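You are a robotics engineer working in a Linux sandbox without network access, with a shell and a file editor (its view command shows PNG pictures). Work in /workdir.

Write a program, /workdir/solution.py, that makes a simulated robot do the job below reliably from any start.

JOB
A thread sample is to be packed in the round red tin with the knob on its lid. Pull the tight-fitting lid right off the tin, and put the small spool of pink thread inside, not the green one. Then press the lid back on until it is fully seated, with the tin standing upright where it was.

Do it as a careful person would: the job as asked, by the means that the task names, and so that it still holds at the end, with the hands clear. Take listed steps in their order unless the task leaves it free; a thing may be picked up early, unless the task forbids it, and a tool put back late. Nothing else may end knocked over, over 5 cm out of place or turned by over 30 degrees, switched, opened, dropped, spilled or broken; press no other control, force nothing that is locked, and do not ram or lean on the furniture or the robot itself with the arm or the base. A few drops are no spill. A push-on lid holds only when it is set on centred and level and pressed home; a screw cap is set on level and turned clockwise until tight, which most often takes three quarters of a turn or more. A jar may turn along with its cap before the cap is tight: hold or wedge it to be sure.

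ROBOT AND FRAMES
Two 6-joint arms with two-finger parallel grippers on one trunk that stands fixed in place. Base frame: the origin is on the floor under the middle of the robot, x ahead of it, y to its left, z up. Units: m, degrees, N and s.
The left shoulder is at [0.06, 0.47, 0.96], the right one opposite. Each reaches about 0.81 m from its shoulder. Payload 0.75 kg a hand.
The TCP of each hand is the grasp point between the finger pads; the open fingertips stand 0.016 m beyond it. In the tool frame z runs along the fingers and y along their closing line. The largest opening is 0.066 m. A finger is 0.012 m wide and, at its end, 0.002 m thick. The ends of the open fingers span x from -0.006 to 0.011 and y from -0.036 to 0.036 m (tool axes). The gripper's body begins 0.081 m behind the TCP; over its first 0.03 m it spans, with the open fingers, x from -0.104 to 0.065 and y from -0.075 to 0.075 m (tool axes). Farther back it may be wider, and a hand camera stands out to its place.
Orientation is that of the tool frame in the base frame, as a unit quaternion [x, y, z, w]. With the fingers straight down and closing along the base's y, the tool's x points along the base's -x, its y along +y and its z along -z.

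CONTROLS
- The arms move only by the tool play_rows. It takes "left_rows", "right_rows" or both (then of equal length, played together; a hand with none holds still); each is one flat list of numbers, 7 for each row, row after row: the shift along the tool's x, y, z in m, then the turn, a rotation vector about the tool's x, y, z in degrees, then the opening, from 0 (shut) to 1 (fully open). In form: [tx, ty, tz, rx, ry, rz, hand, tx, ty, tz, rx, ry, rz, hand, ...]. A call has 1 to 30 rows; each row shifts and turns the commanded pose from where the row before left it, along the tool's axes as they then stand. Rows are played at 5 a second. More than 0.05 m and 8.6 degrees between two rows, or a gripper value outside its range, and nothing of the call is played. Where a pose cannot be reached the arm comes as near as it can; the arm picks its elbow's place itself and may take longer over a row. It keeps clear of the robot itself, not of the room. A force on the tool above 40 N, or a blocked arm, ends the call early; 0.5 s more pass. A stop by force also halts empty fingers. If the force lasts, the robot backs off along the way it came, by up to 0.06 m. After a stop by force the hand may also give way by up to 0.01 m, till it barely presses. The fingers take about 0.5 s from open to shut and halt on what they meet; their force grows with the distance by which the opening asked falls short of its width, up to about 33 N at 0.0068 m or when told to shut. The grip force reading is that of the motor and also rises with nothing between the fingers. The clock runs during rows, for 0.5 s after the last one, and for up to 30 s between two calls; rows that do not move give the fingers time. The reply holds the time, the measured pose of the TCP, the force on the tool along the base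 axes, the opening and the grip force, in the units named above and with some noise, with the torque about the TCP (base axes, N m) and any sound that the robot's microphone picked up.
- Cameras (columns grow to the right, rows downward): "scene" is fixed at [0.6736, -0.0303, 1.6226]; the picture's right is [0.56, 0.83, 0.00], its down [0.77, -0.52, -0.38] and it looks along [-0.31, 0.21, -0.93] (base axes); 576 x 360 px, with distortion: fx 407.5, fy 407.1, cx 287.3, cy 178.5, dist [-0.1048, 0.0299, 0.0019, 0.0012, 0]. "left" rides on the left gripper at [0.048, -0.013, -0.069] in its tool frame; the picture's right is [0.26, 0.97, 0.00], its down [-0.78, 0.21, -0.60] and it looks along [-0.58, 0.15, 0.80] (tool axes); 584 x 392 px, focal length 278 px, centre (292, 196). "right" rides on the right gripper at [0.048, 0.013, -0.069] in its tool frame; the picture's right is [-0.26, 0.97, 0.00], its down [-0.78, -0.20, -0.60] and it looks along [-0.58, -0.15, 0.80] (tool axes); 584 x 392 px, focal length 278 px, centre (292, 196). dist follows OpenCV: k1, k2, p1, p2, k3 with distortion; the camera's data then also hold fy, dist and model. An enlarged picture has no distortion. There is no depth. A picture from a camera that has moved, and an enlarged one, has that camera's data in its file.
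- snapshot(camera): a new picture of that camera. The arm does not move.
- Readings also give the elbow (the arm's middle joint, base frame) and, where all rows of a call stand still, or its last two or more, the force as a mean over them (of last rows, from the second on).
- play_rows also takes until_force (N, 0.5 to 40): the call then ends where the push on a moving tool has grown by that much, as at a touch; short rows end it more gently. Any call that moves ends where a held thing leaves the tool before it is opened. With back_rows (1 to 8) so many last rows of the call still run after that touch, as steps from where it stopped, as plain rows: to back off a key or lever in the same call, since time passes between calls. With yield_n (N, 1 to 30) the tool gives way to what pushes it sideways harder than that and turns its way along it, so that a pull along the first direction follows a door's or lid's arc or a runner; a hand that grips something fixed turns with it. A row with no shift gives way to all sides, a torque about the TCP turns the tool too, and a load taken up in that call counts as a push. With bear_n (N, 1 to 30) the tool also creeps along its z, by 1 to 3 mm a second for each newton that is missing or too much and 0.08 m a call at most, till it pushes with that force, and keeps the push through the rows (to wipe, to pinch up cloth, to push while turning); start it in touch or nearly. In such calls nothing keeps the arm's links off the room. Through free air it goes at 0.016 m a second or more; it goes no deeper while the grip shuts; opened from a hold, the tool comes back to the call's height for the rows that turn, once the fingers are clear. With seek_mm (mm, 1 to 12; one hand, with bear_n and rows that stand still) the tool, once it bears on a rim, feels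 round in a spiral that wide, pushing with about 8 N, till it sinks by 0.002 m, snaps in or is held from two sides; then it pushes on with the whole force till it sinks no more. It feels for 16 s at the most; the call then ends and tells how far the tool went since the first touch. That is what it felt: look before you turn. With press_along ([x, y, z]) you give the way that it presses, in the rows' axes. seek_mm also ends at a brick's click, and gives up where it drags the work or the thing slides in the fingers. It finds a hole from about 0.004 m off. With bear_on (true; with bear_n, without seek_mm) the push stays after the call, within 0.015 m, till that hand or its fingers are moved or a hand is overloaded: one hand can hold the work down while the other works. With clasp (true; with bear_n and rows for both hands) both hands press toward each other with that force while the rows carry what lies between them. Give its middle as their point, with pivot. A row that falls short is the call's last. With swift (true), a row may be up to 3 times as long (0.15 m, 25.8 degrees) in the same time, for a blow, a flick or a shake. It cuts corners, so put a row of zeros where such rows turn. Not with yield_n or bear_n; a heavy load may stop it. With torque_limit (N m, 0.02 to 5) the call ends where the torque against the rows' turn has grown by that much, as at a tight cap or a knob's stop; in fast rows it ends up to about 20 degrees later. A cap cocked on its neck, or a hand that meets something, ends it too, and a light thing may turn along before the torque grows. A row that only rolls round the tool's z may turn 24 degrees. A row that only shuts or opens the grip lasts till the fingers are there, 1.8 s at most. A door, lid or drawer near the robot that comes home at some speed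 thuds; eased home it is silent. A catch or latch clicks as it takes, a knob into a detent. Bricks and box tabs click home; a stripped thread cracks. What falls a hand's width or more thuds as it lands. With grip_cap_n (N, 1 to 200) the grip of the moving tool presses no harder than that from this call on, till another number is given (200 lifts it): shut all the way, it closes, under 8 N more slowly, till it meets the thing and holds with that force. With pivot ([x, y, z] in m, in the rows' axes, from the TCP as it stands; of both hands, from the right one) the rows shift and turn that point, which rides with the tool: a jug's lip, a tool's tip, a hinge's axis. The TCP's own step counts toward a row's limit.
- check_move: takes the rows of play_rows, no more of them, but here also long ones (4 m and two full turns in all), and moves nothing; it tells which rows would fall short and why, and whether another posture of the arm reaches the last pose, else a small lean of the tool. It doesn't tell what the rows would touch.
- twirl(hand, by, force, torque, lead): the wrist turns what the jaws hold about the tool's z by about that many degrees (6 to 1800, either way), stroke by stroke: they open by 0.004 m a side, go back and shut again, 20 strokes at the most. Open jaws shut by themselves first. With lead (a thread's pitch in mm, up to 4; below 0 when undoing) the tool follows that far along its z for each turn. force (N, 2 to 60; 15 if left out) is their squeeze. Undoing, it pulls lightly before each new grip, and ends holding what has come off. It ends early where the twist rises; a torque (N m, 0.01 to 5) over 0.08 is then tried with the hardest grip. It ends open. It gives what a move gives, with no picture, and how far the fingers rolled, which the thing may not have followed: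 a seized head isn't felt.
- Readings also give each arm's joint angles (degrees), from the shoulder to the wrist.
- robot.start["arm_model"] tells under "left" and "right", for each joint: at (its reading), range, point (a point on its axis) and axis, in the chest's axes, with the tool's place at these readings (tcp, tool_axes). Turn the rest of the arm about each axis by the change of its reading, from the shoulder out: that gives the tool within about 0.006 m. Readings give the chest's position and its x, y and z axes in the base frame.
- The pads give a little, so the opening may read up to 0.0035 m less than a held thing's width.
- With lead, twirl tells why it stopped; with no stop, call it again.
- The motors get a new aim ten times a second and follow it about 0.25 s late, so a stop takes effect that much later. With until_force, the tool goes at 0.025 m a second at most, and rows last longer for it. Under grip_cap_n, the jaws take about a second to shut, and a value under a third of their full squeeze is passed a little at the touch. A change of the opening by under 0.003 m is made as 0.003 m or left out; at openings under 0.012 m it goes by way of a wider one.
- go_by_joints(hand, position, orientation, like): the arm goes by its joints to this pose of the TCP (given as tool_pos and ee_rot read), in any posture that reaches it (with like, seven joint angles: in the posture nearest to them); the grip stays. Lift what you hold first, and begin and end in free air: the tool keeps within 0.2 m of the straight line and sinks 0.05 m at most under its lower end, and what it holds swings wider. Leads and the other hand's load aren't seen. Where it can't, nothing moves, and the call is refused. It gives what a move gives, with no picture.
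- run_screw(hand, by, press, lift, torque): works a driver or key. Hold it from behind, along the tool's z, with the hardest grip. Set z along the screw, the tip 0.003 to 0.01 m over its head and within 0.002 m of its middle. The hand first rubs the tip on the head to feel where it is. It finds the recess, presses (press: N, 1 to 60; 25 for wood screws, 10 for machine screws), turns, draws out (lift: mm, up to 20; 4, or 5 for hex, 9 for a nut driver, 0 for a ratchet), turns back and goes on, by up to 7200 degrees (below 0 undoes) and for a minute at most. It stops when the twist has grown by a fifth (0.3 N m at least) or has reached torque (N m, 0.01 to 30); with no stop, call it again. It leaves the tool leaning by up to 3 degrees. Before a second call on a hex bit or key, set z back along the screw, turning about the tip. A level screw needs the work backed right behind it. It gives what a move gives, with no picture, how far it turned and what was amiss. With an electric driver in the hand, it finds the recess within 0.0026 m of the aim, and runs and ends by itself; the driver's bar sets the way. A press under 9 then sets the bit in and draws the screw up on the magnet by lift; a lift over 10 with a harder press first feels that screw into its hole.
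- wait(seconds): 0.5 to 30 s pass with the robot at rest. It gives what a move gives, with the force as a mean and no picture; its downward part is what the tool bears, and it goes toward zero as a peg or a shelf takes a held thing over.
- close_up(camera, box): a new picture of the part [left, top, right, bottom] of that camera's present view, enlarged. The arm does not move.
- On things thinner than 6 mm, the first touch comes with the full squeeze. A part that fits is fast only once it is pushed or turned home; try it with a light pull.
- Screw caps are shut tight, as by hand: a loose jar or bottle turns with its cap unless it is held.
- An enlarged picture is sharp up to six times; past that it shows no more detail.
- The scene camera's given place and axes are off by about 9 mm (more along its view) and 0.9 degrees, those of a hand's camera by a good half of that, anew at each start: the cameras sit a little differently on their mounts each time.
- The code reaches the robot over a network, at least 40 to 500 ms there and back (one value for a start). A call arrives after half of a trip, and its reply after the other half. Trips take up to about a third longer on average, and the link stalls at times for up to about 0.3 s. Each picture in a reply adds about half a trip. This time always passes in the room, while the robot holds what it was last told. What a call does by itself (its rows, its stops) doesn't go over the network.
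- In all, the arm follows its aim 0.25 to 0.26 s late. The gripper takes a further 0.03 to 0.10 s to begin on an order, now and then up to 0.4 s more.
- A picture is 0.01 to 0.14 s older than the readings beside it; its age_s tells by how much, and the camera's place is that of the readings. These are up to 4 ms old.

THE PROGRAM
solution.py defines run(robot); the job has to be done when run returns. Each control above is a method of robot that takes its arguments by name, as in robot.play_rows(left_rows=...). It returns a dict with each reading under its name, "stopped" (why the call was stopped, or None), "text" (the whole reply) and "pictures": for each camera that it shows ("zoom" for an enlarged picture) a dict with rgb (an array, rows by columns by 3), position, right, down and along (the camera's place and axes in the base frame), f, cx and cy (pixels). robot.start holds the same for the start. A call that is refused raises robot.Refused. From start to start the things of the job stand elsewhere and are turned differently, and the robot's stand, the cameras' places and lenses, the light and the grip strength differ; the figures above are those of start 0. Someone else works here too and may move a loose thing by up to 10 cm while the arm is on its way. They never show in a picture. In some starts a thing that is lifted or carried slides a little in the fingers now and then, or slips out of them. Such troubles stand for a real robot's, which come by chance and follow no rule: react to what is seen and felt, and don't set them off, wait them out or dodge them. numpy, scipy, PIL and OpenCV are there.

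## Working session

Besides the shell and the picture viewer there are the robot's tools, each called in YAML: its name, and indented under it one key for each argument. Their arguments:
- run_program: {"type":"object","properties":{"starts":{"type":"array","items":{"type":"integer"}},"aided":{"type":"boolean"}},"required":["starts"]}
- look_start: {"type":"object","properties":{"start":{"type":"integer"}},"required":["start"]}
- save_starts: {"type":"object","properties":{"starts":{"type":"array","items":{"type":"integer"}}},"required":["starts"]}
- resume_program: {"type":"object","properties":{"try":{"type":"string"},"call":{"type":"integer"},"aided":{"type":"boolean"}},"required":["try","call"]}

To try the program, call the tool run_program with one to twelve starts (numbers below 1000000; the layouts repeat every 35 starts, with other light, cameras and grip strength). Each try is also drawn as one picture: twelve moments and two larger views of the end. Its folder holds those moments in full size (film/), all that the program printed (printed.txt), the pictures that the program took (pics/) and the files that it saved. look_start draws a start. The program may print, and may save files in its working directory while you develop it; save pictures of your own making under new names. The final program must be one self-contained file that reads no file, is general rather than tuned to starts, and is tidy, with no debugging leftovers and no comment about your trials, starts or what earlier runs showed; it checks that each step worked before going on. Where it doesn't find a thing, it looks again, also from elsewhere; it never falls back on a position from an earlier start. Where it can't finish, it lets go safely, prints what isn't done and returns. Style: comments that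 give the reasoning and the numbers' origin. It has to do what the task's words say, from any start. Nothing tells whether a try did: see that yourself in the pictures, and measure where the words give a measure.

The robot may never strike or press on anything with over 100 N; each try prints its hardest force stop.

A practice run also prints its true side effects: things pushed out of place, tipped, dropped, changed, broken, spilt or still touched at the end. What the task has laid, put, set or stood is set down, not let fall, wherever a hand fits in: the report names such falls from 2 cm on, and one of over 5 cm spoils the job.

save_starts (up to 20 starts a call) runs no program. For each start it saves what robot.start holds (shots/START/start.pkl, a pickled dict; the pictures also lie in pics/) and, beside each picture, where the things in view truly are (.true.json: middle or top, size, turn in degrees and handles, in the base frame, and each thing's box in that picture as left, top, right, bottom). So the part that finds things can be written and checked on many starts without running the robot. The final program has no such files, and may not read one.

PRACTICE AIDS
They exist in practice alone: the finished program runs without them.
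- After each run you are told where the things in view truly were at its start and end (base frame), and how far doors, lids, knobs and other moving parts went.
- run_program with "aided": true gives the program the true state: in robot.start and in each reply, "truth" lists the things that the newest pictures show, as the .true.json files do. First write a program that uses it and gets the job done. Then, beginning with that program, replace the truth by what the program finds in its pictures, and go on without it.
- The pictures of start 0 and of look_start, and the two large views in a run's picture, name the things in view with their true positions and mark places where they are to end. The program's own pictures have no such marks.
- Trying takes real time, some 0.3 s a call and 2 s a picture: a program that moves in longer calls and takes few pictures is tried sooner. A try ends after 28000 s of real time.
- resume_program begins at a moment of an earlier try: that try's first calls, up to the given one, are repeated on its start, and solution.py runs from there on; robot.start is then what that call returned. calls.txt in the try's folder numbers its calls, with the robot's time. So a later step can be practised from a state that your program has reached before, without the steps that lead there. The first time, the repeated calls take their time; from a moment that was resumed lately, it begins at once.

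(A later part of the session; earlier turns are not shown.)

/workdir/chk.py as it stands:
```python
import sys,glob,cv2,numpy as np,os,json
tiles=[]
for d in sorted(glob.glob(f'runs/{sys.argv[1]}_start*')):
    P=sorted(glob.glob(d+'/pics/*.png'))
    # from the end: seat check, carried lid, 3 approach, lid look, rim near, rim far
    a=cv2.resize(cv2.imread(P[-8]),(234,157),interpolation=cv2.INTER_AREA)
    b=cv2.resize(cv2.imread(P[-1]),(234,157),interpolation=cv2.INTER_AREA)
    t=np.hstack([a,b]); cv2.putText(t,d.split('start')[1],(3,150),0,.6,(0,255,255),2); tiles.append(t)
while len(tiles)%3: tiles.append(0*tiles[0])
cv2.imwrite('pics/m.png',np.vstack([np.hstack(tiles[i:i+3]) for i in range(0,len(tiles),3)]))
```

View /workdir/pics/m026.png

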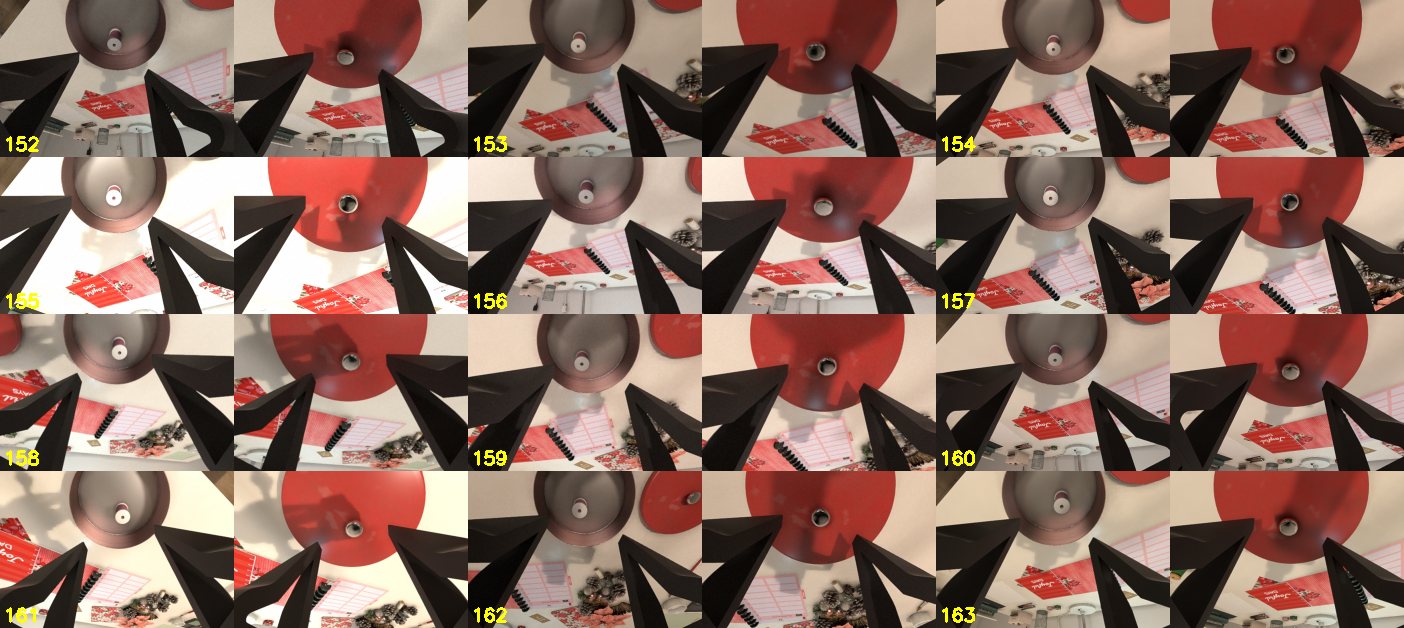

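run_program:
  starts: [164,165,166,167,168,169,170,171,172,173,174,175]

```text
start 164: the program ran to its end; ended at 214 s after 112 calls; force stops 0; side effects: none; picture: runs/027_start164/film.png
truly, at the start (base frame, m): trimmings tin middle [0.455, 0.259, 0.78], turned -90.0 degrees; thread spool middle [0.491, 0.057, 0.771], turned -60.0 degrees; lid middle [0.455, 0.259, 0.813], turned -90.0 degrees; thread spool middle [0.455, -0.091, 0.771], turned -90.0 degrees
truly, at the end (base frame, m): mug middle [0.415, -0.7, 0.797], turned -110.0 degrees; lid middle [0.457, 0.258, 0.813], turned -90.0 degrees; teaspoon middle [0.5, -0.765, 0.757], turned -2.0 degrees
truly, parts that move: planner front cover turns from -2 (shut) to 190 (open) degrees: 184.8 at the start, 184.8 to 184.8 on the way, 184.8 at the end; planner back cover turns from 0 (shut) to 190 (open) degrees: 184.8 at the start, 184.8 to 184.8 on the way, 184.8 at the end
Done: the pink spool is in the closed tin.

start 165: the program ran to its end; ended at 223 s after 117 calls; force stops 0; side effects: none; picture: runs/027_start165/film.png
truly, at the start (base frame, m): trimmings tin middle [0.455, 0.142, 0.78], turned -90.0 degrees; thread spool middle [0.376, -0.084, 0.771], turned -44.0 degrees; lid middle [0.455, 0.142, 0.813], turned -90.0 degrees; thread spool middle [0.455, -0.208, 0.771], turned -90.0 degrees
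truly, at the end (base frame, m): trimmings tin middle [0.456, 0.139, 0.78], turned -91.0 degrees; mug middle [0.415, -0.7, 0.797], turned -110.0 degrees; thread spool middle [0.455, -0.208, 0.771], turned -90.0 degrees; teaspoon middle [0.5, -0.765, 0.757], turned -2.0 degrees
truly, parts that move: planner front cover turns from -2 (shut) to 190 (open) degrees: 184.8 at the start, 184.8 to 184.8 on the way, 184.8 at the end; planner back cover turns from 0 (shut) to 190 (open) degrees: 184.8 at the start, 184.8 to 184.8 on the way, 184.8 at the end
Done: the pink spool is in the closed tin.

start 166: the program ran to its end; ended at 281 s after 123 calls; force stops 0; side effects: none; picture: runs/027_start166/film.png
truly, at the start (base frame, m): trimmings tin middle [0.405, 0.007, 0.78], turned -90.0 degrees; thread spool middle [0.365, -0.284, 0.771], turned -15.0 degrees; lid middle [0.405, 0.007, 0.813], turned -90.0 degrees; thread spool middle [0.405, -0.343, 0.771], turned -90.0 degrees; floral sheet middle [0.698, -0.266, 0.751], its own corners [[0.554, -0.258, 0.75], [0.651, -0.41, 0.75], [0.849, -0.283, 0.75], [0.752, -0.131, 0.755]], 100% lying open; card list page middle [0.698, 0.086, 0.758], its own corners [[0.576, 0.176, 0.754], [0.584, -0.004, 0.762], [0.819, 0.007, 0.763], [0.811, 0.186, 0.754]], 100% lying open; cards divider middle [0.699, 0.087, 0.757], its own corners [[0.577, 0.174, 0.753], [0.587, -0.006, 0.762], [0.821, 0.007, 0.762], [0.811, 0.187, 0.753]], 100% lying open; card list page middle [0.7, 0.085, 0.758], its own corners [[0.577, 0.173, 0.753], [0.588, -0.006, 0.762], [0.823, 0.009, 0.762], [0.811, 0.188, 0.753]], 100% lying open; birch stick middle [0.626, 0.282, 0.757], turned -152.0 degrees; planner back cover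 middle [0.733, -0.118, 0.755], turned to 184.8 degrees (shut 0.0, open 190.0); striped divider middle [0.729, -0.292, 0.752], its own corners [[0.618, -0.2, 0.754], [0.605, -0.379, 0.751], [0.84, -0.396, 0.751], [0.852, -0.216, 0.752]], 100% lying open; tree page middle [0.73, -0.291, 0.751], its own corners [[0.619, -0.199, 0.753], [0.607, -0.379, 0.751], [0.841, -0.395, 0.751], [0.854, -0.216, 0.752]], 100% lying open; frosted pine cone middle [0.673, 0.266, 0.77], turned -90.0 degrees
truly, at the end (base frame, m): trimmings tin middle [0.408, 0.003, 0.78], turned -89.0 degrees; thread spool middle [0.405, -0.343, 0.771], turned -90.0 degrees; mug middle [0.365, -0.75, 0.797], turned -110.0 degrees; plywood plaque middle [0.53, 0.66, 0.752], turned -87.0 degrees; plywood gift tag middle [0.526, 0.765, 0.752], turned -109.0 degrees
truly, parts that move: planner back cover turns from 0 (shut) to 190 (open) degrees: 184.8 at the start, 184.8 to 184.8 on the way, 184.8 at the end; planner front cover turns from -2 (shut) to 190 (open) degrees: 184.8 at the start, 184.8 to 184.8 on the way, 184.8 at the end; top right pedestal drawer slides from 0 (shut) to 393 (open) mm: 0 at the start, 0 to 0 on the way, 0 at the end
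Done: the pink spool is in the closed tin.

start 167: the program ran to its end; ended at 194 s after 107 calls; force stops 0; side effects: none; picture: runs/027_start167/film.png
truly, at the start (base frame, m): trimmings tin middle [0.505, 0.197, 0.78], turned -90.0 degrees; thread spool middle [0.442, 0.047, 0.771], turned -168.0 degrees; lid middle [0.505, 0.197, 0.813], turned -90.0 degrees; thread spool middle [0.505, -0.153, 0.771], turned -90.0 degrees
truly, at the end (base frame, m): mug middle [0.465, -0.7, 0.797], turned -110.0 degrees
truly, parts that move: planner front cover turns from -2 (shut) to 190 (open) degrees: 184.8 at the start, 184.8 to 184.8 on the way, 184.8 at the end; planner back cover turns from 0 (shut) to 190 (open) degrees: 184.8 at the start, 184.8 to 184.8 on the way, 184.8 at the end
Done: the pink spool is in the closed tin.

start 168: the program ran to its end; ended at 320 s after 148 calls; force stops 0; side effects: none; picture: runs/027_start168/film.png
truly, at the start (base frame, m): trimmings tin middle [0.45, 0.15, 0.78], turned -90.0 degrees; thread spool middle [0.534, 0.036, 0.771], turned 157.0 degrees; thread spool middle [0.45, -0.2, 0.771], turned -90.0 degrees; lid middle [0.45, 0.15, 0.813], turned -90.0 degrees; floral sheet middle [0.698, -0.166, 0.751], its own corners [[0.554, -0.158, 0.75], [0.651, -0.31, 0.75], [0.849, -0.183, 0.75], [0.752, -0.031, 0.755]], 100% lying open
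truly, at the end (base frame, m): trimmings tin middle [0.453, 0.148, 0.78], turned -90.0 degrees; mug middle [0.365, -0.65, 0.797], turned -110.0 degrees; teaspoon middle [0.45, -0.715, 0.757], turned -2.0 degrees; thread spool middle [0.45, -0.2, 0.771], turned -90.0 degrees; plywood plaque middle [0.53, 0.76, 0.752], turned -87.0 degrees
truly, parts that move: planner front cover turns from -2 (shut) to 190 (open) degrees: 184.8 at the start, 184.8 to 184.8 on the way, 184.8 at the end; planner back cover turns from 0 (shut) to 190 (open) degrees: 184.8 at the start, 184.8 to 184.8 on the way, 184.8 at the end
Done: the pink spool is in the closed tin.

start 169: the program ran to its end; ended at 241 s after 111 calls; force stops 0; side effects: none; picture: runs/027_start169/film.png
truly, at the start (base frame, m): trimmings tin middle [0.505, 0.148, 0.78], turned -90.0 degrees; thread spool middle [0.496, 0.027, 0.771], turned 150.0 degrees; lid middle [0.505, 0.148, 0.813], turned -90.0 degrees; thread spool middle [0.505, -0.202, 0.771], turned -90.0 degrees
truly, at the end (base frame, m): mug middle [0.465, -0.75, 0.797], turned -110.0 degrees
truly, parts that move: planner front cover turns from -2 (shut) to 190 (open) degrees: 184.8 at the start, 184.8 to 184.8 on the way, 184.8 at the end; planner back cover turns from 0 (shut) to 190 (open) degrees: 184.8 at the start, 184.8 to 184.8 on the way, 184.8 at the end
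Done: the pink spool is in the closed tin.

start 170: the program ran to its end; ended at 245 s after 124 calls; force stops 0; side effects: none; picture: runs/027_start170/film.png
truly, at the start (base frame, m): trimmings tin middle [0.505, 0.245, 0.78], turned -90.0 degrees; thread spool middle [0.454, 0.06, 0.771], turned 119.0 degrees; lid middle [0.505, 0.245, 0.813], turned -90.0 degrees; thread spool middle [0.505, -0.105, 0.771], turned -90.0 degrees
truly, at the end (base frame, m): trimmings tin middle [0.509, 0.244, 0.78], turned -90.0 degrees; mug middle [0.465, -0.7, 0.797], turned -110.0 degrees; lid middle [0.509, 0.244, 0.813], turned -91.0 degrees
truly, parts that move: planner front cover turns from -2 (shut) to 190 (open) degrees: 184.8 at the start, 184.8 to 184.8 on the way, 184.8 at the end; planner back cover turns from 0 (shut) to 190 (open) degrees: 184.8 at the start, 184.8 to 184.8 on the way, 184.8 at the end
Setback: the spool is no longer where it was seen
Done: the pink spool is in the closed tin.

start 171: the program ran to its end; ended at 198 s after 107 calls; force stops 0; side effects: none; picture: runs/027_start171/film.png
truly, at the start (base frame, m): trimmings tin middle [0.455, 0.238, 0.78], turned -90.0 degrees; thread spool middle [0.523, 0.114, 0.771], turned -6.0 degrees; thread spool middle [0.455, -0.112, 0.771], turned -90.0 degrees; lid middle [0.455, 0.238, 0.813], turned -90.0 degrees
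truly, at the end (base frame, m): mug middle [0.415, -0.75, 0.797], turned -110.0 degrees; lid middle [0.458, 0.236, 0.813], turned -91.0 degrees
truly, parts that move: planner front cover turns from -2 (shut) to 190 (open) degrees: 184.8 at the start, 184.8 to 184.8 on the way, 184.8 at the end
Done: the pink spool is in the closed tin.

start 172: the program ran to its end; ended at 277 s after 140 calls; force stops 0; side effects: none; picture: runs/027_start172/film.png
truly, at the start (base frame, m): trimmings tin middle [0.455, 0.208, 0.78], turned -90.0 degrees; thread spool middle [0.38, -0.023, 0.771], turned 136.0 degrees; lid middle [0.455, 0.208, 0.813], turned -90.0 degrees; thread spool middle [0.455, -0.142, 0.771], turned -90.0 degrees
truly, at the end (base frame, m): mug middle [0.415, -0.7, 0.797], turned -110.0 degrees; lid middle [0.459, 0.208, 0.813], turned -90.0 degrees; teaspoon middle [0.5, -0.765, 0.757], turned -2.0 degrees
truly, parts that move: planner front cover turns from -2 (shut) to 190 (open) degrees: 184.8 at the start, 184.8 to 184.8 on the way, 184.8 at the end; planner back cover turns from 0 (shut) to 190 (open) degrees: 184.8 at the start, 184.8 to 184.8 on the way, 184.8 at the end
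Setback: the spool is no longer where it was seen
Done: the pink spool is in the closed tin.

start 173: the program ran to its end; ended at 293 s after 159 calls; force stops 0; side effects: none; picture: runs/027_start173/film.png
truly, at the start (base frame, m): trimmings tin middle [0.505, 0.188, 0.78], turned -90.0 degrees; thread spool middle [0.608, -0.066, 0.771], turned -76.0 degrees; thread spool middle [0.505, -0.162, 0.771], turned -90.0 degrees; lid middle [0.505, 0.188, 0.813], turned -90.0 degrees
truly, at the end (base frame, m): trimmings tin middle [0.507, 0.186, 0.78], turned -90.0 degrees; mug middle [0.465, -0.65, 0.797], turned -110.0 degrees
truly, parts that move: planner front cover turns from -2 (shut) to 190 (open) degrees: 184.8 at the start, 184.8 to 184.8 on the way, 184.8 at the end; planner back cover turns from 0 (shut) to 190 (open) degrees: 184.8 at the start, 184.8 to 184.8 on the way, 184.8 at the end
Setback: the spool is no longer where it was seen
Done: the pink spool is in the closed tin.

start 174: the program ran to its end; ended at 221 s after 106 calls; force stops 0; side effects: none; picture: runs/027_start174/film.png
truly, at the start (base frame, m): trimmings tin middle [0.455, 0.238, 0.78], turned -90.0 degrees; thread spool middle [0.347, 0.104, 0.771], turned -3.0 degrees; thread spool middle [0.455, -0.112, 0.771], turned -90.0 degrees; lid middle [0.455, 0.238, 0.813], turned -90.0 degrees
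truly, at the end (base frame, m): mug middle [0.415, -0.7, 0.797], turned -110.0 degrees; lid middle [0.458, 0.237, 0.813], turned -91.0 degrees; teaspoon middle [0.5, -0.765, 0.757], turned -2.0 degrees
truly, parts that move: planner front cover turns from -2 (shut) to 190 (open) degrees: 184.8 at the start, 184.8 to 184.8 on the way, 184.8 at the end; planner back cover turns from 0 (shut) to 190 (open) degrees: 184.8 at the start, 184.8 to 184.8 on the way, 184.8 at the end
Done: the pink spool is in the closed tin.

start 175: the program ran to its end; ended at 298 s after 144 calls; force stops 0; side effects: none; picture: runs/027_start175/film.png
truly, at the start (base frame, m): trimmings tin middle [0.505, 0.211, 0.78], turned -90.0 degrees; thread spool middle [0.538, -0.076, 0.771], turned 6.0 degrees; lid middle [0.505, 0.211, 0.813], turned -90.0 degrees; thread spool middle [0.505, -0.139, 0.771], turned -90.0 degrees
truly, at the end (base frame, m): trimmings tin middle [0.509, 0.209, 0.78], turned -90.0 degrees; mug middle [0.465, -0.7, 0.797], turned -110.0 degrees; lid middle [0.509, 0.209, 0.813], turned -90.0 degrees
truly, parts that move: planner front cover turns from -2 (shut) to 190 (open) degrees: 184.8 at the start, 184.8 to 184.8 on the way, 184.8 at the end; planner back cover turns from 0 (shut) to 190 (open) degrees: 184.8 at the start, 184.8 to 184.8 on the way, 184.8 at the end
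Done: the pink spool is in the closed tin.
```

```bash
cd /workdir; python chk.py 027; cp pics/m.png pics/m027.png; md5sum solution.py runs/027_start175/solution.py runs/026_start152/solution.py; python - <<'E'
import glob,cv2,numpy as np
T=[]
for d in sorted(glob.glob('runs/026_start*')+glob.glob('runs/027_start*')):
    im=cv2.imread(d+'/film.png')[400:600,960:1280].copy()
    cv2.putText(im,d.split('start')[1],(3,192),0,.6,(0,255,255),2); T.append(im)
cv2.imwrite('pics/ends.png',np.vstack([np.hstack(T[i:i+4]) for i in range(0,24,4)]))
E
grep -l Setback runs/02[67]_start*/printed.txt
```

```text
fc082190ee714711fcbebbbcb2344e6a  solution.py
fc082190ee714711fcbebbbcb2344e6a  runs/027_start175/solution.py
fc082190ee714711fcbebbbcb2344e6a  runs/026_start152/solution.py
runs/026_start156/printed.txt
runs/026_start162/printed.txt
runs/027_start170/printed.txt
runs/027_start172/printed.txt
runs/027_start173/printed.txt
```

View /workdir/pics/m027.png

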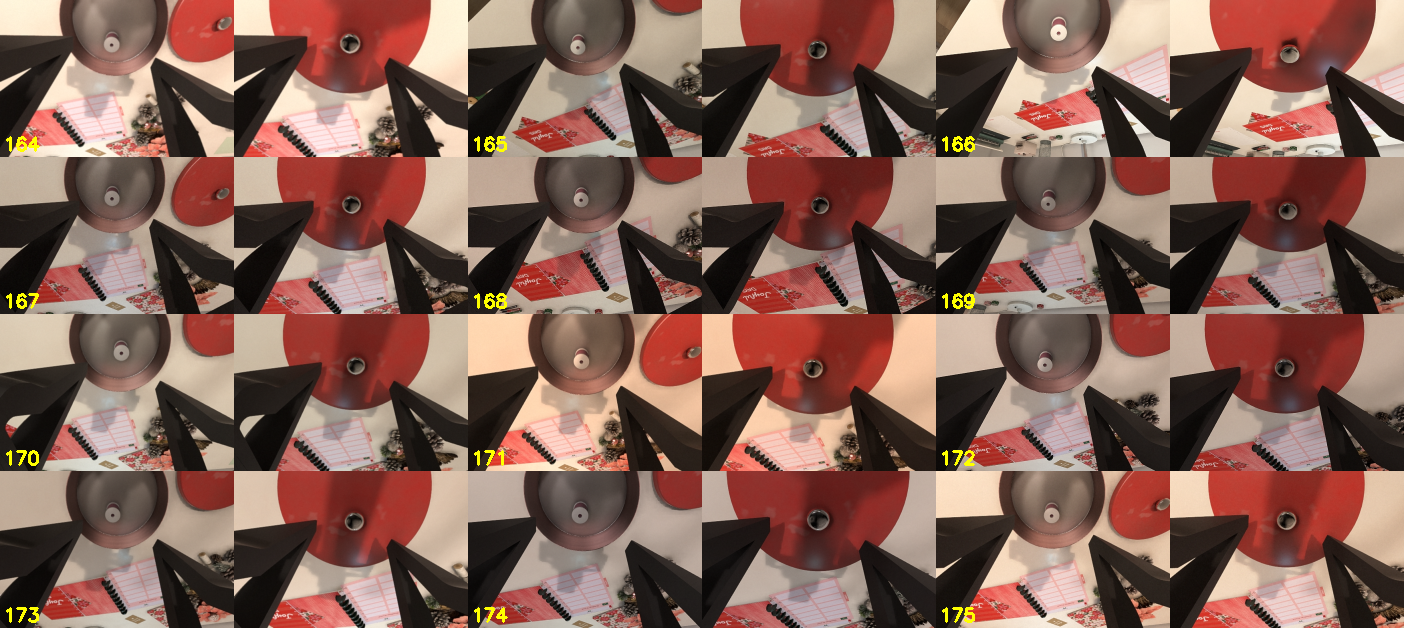

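View /workdir/pics/ends.png

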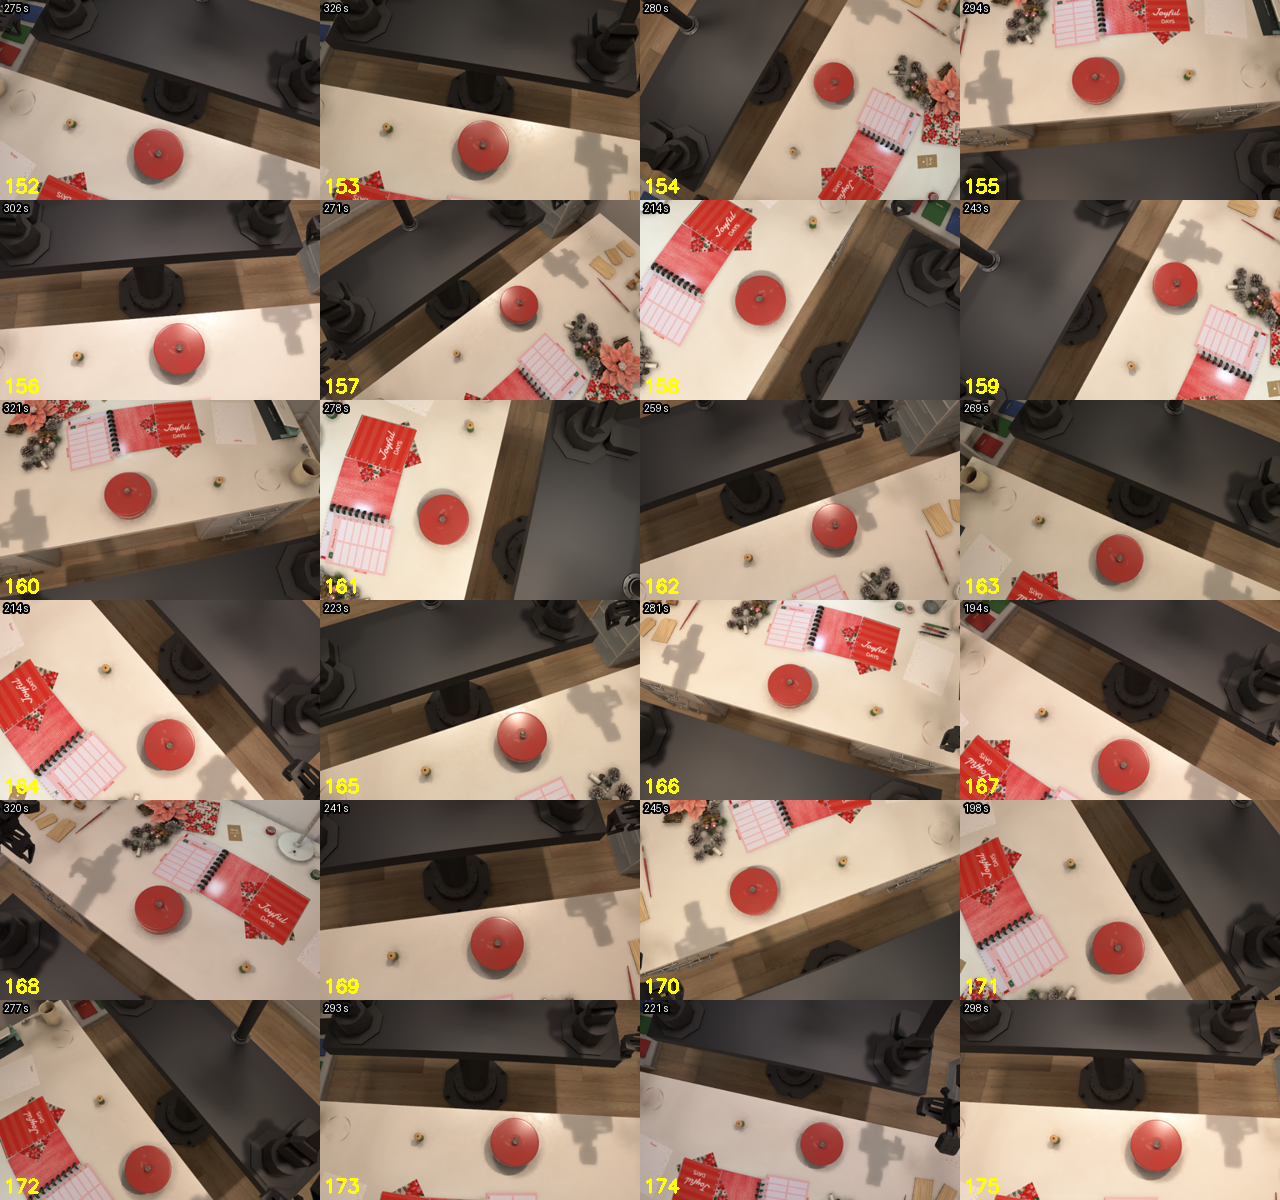

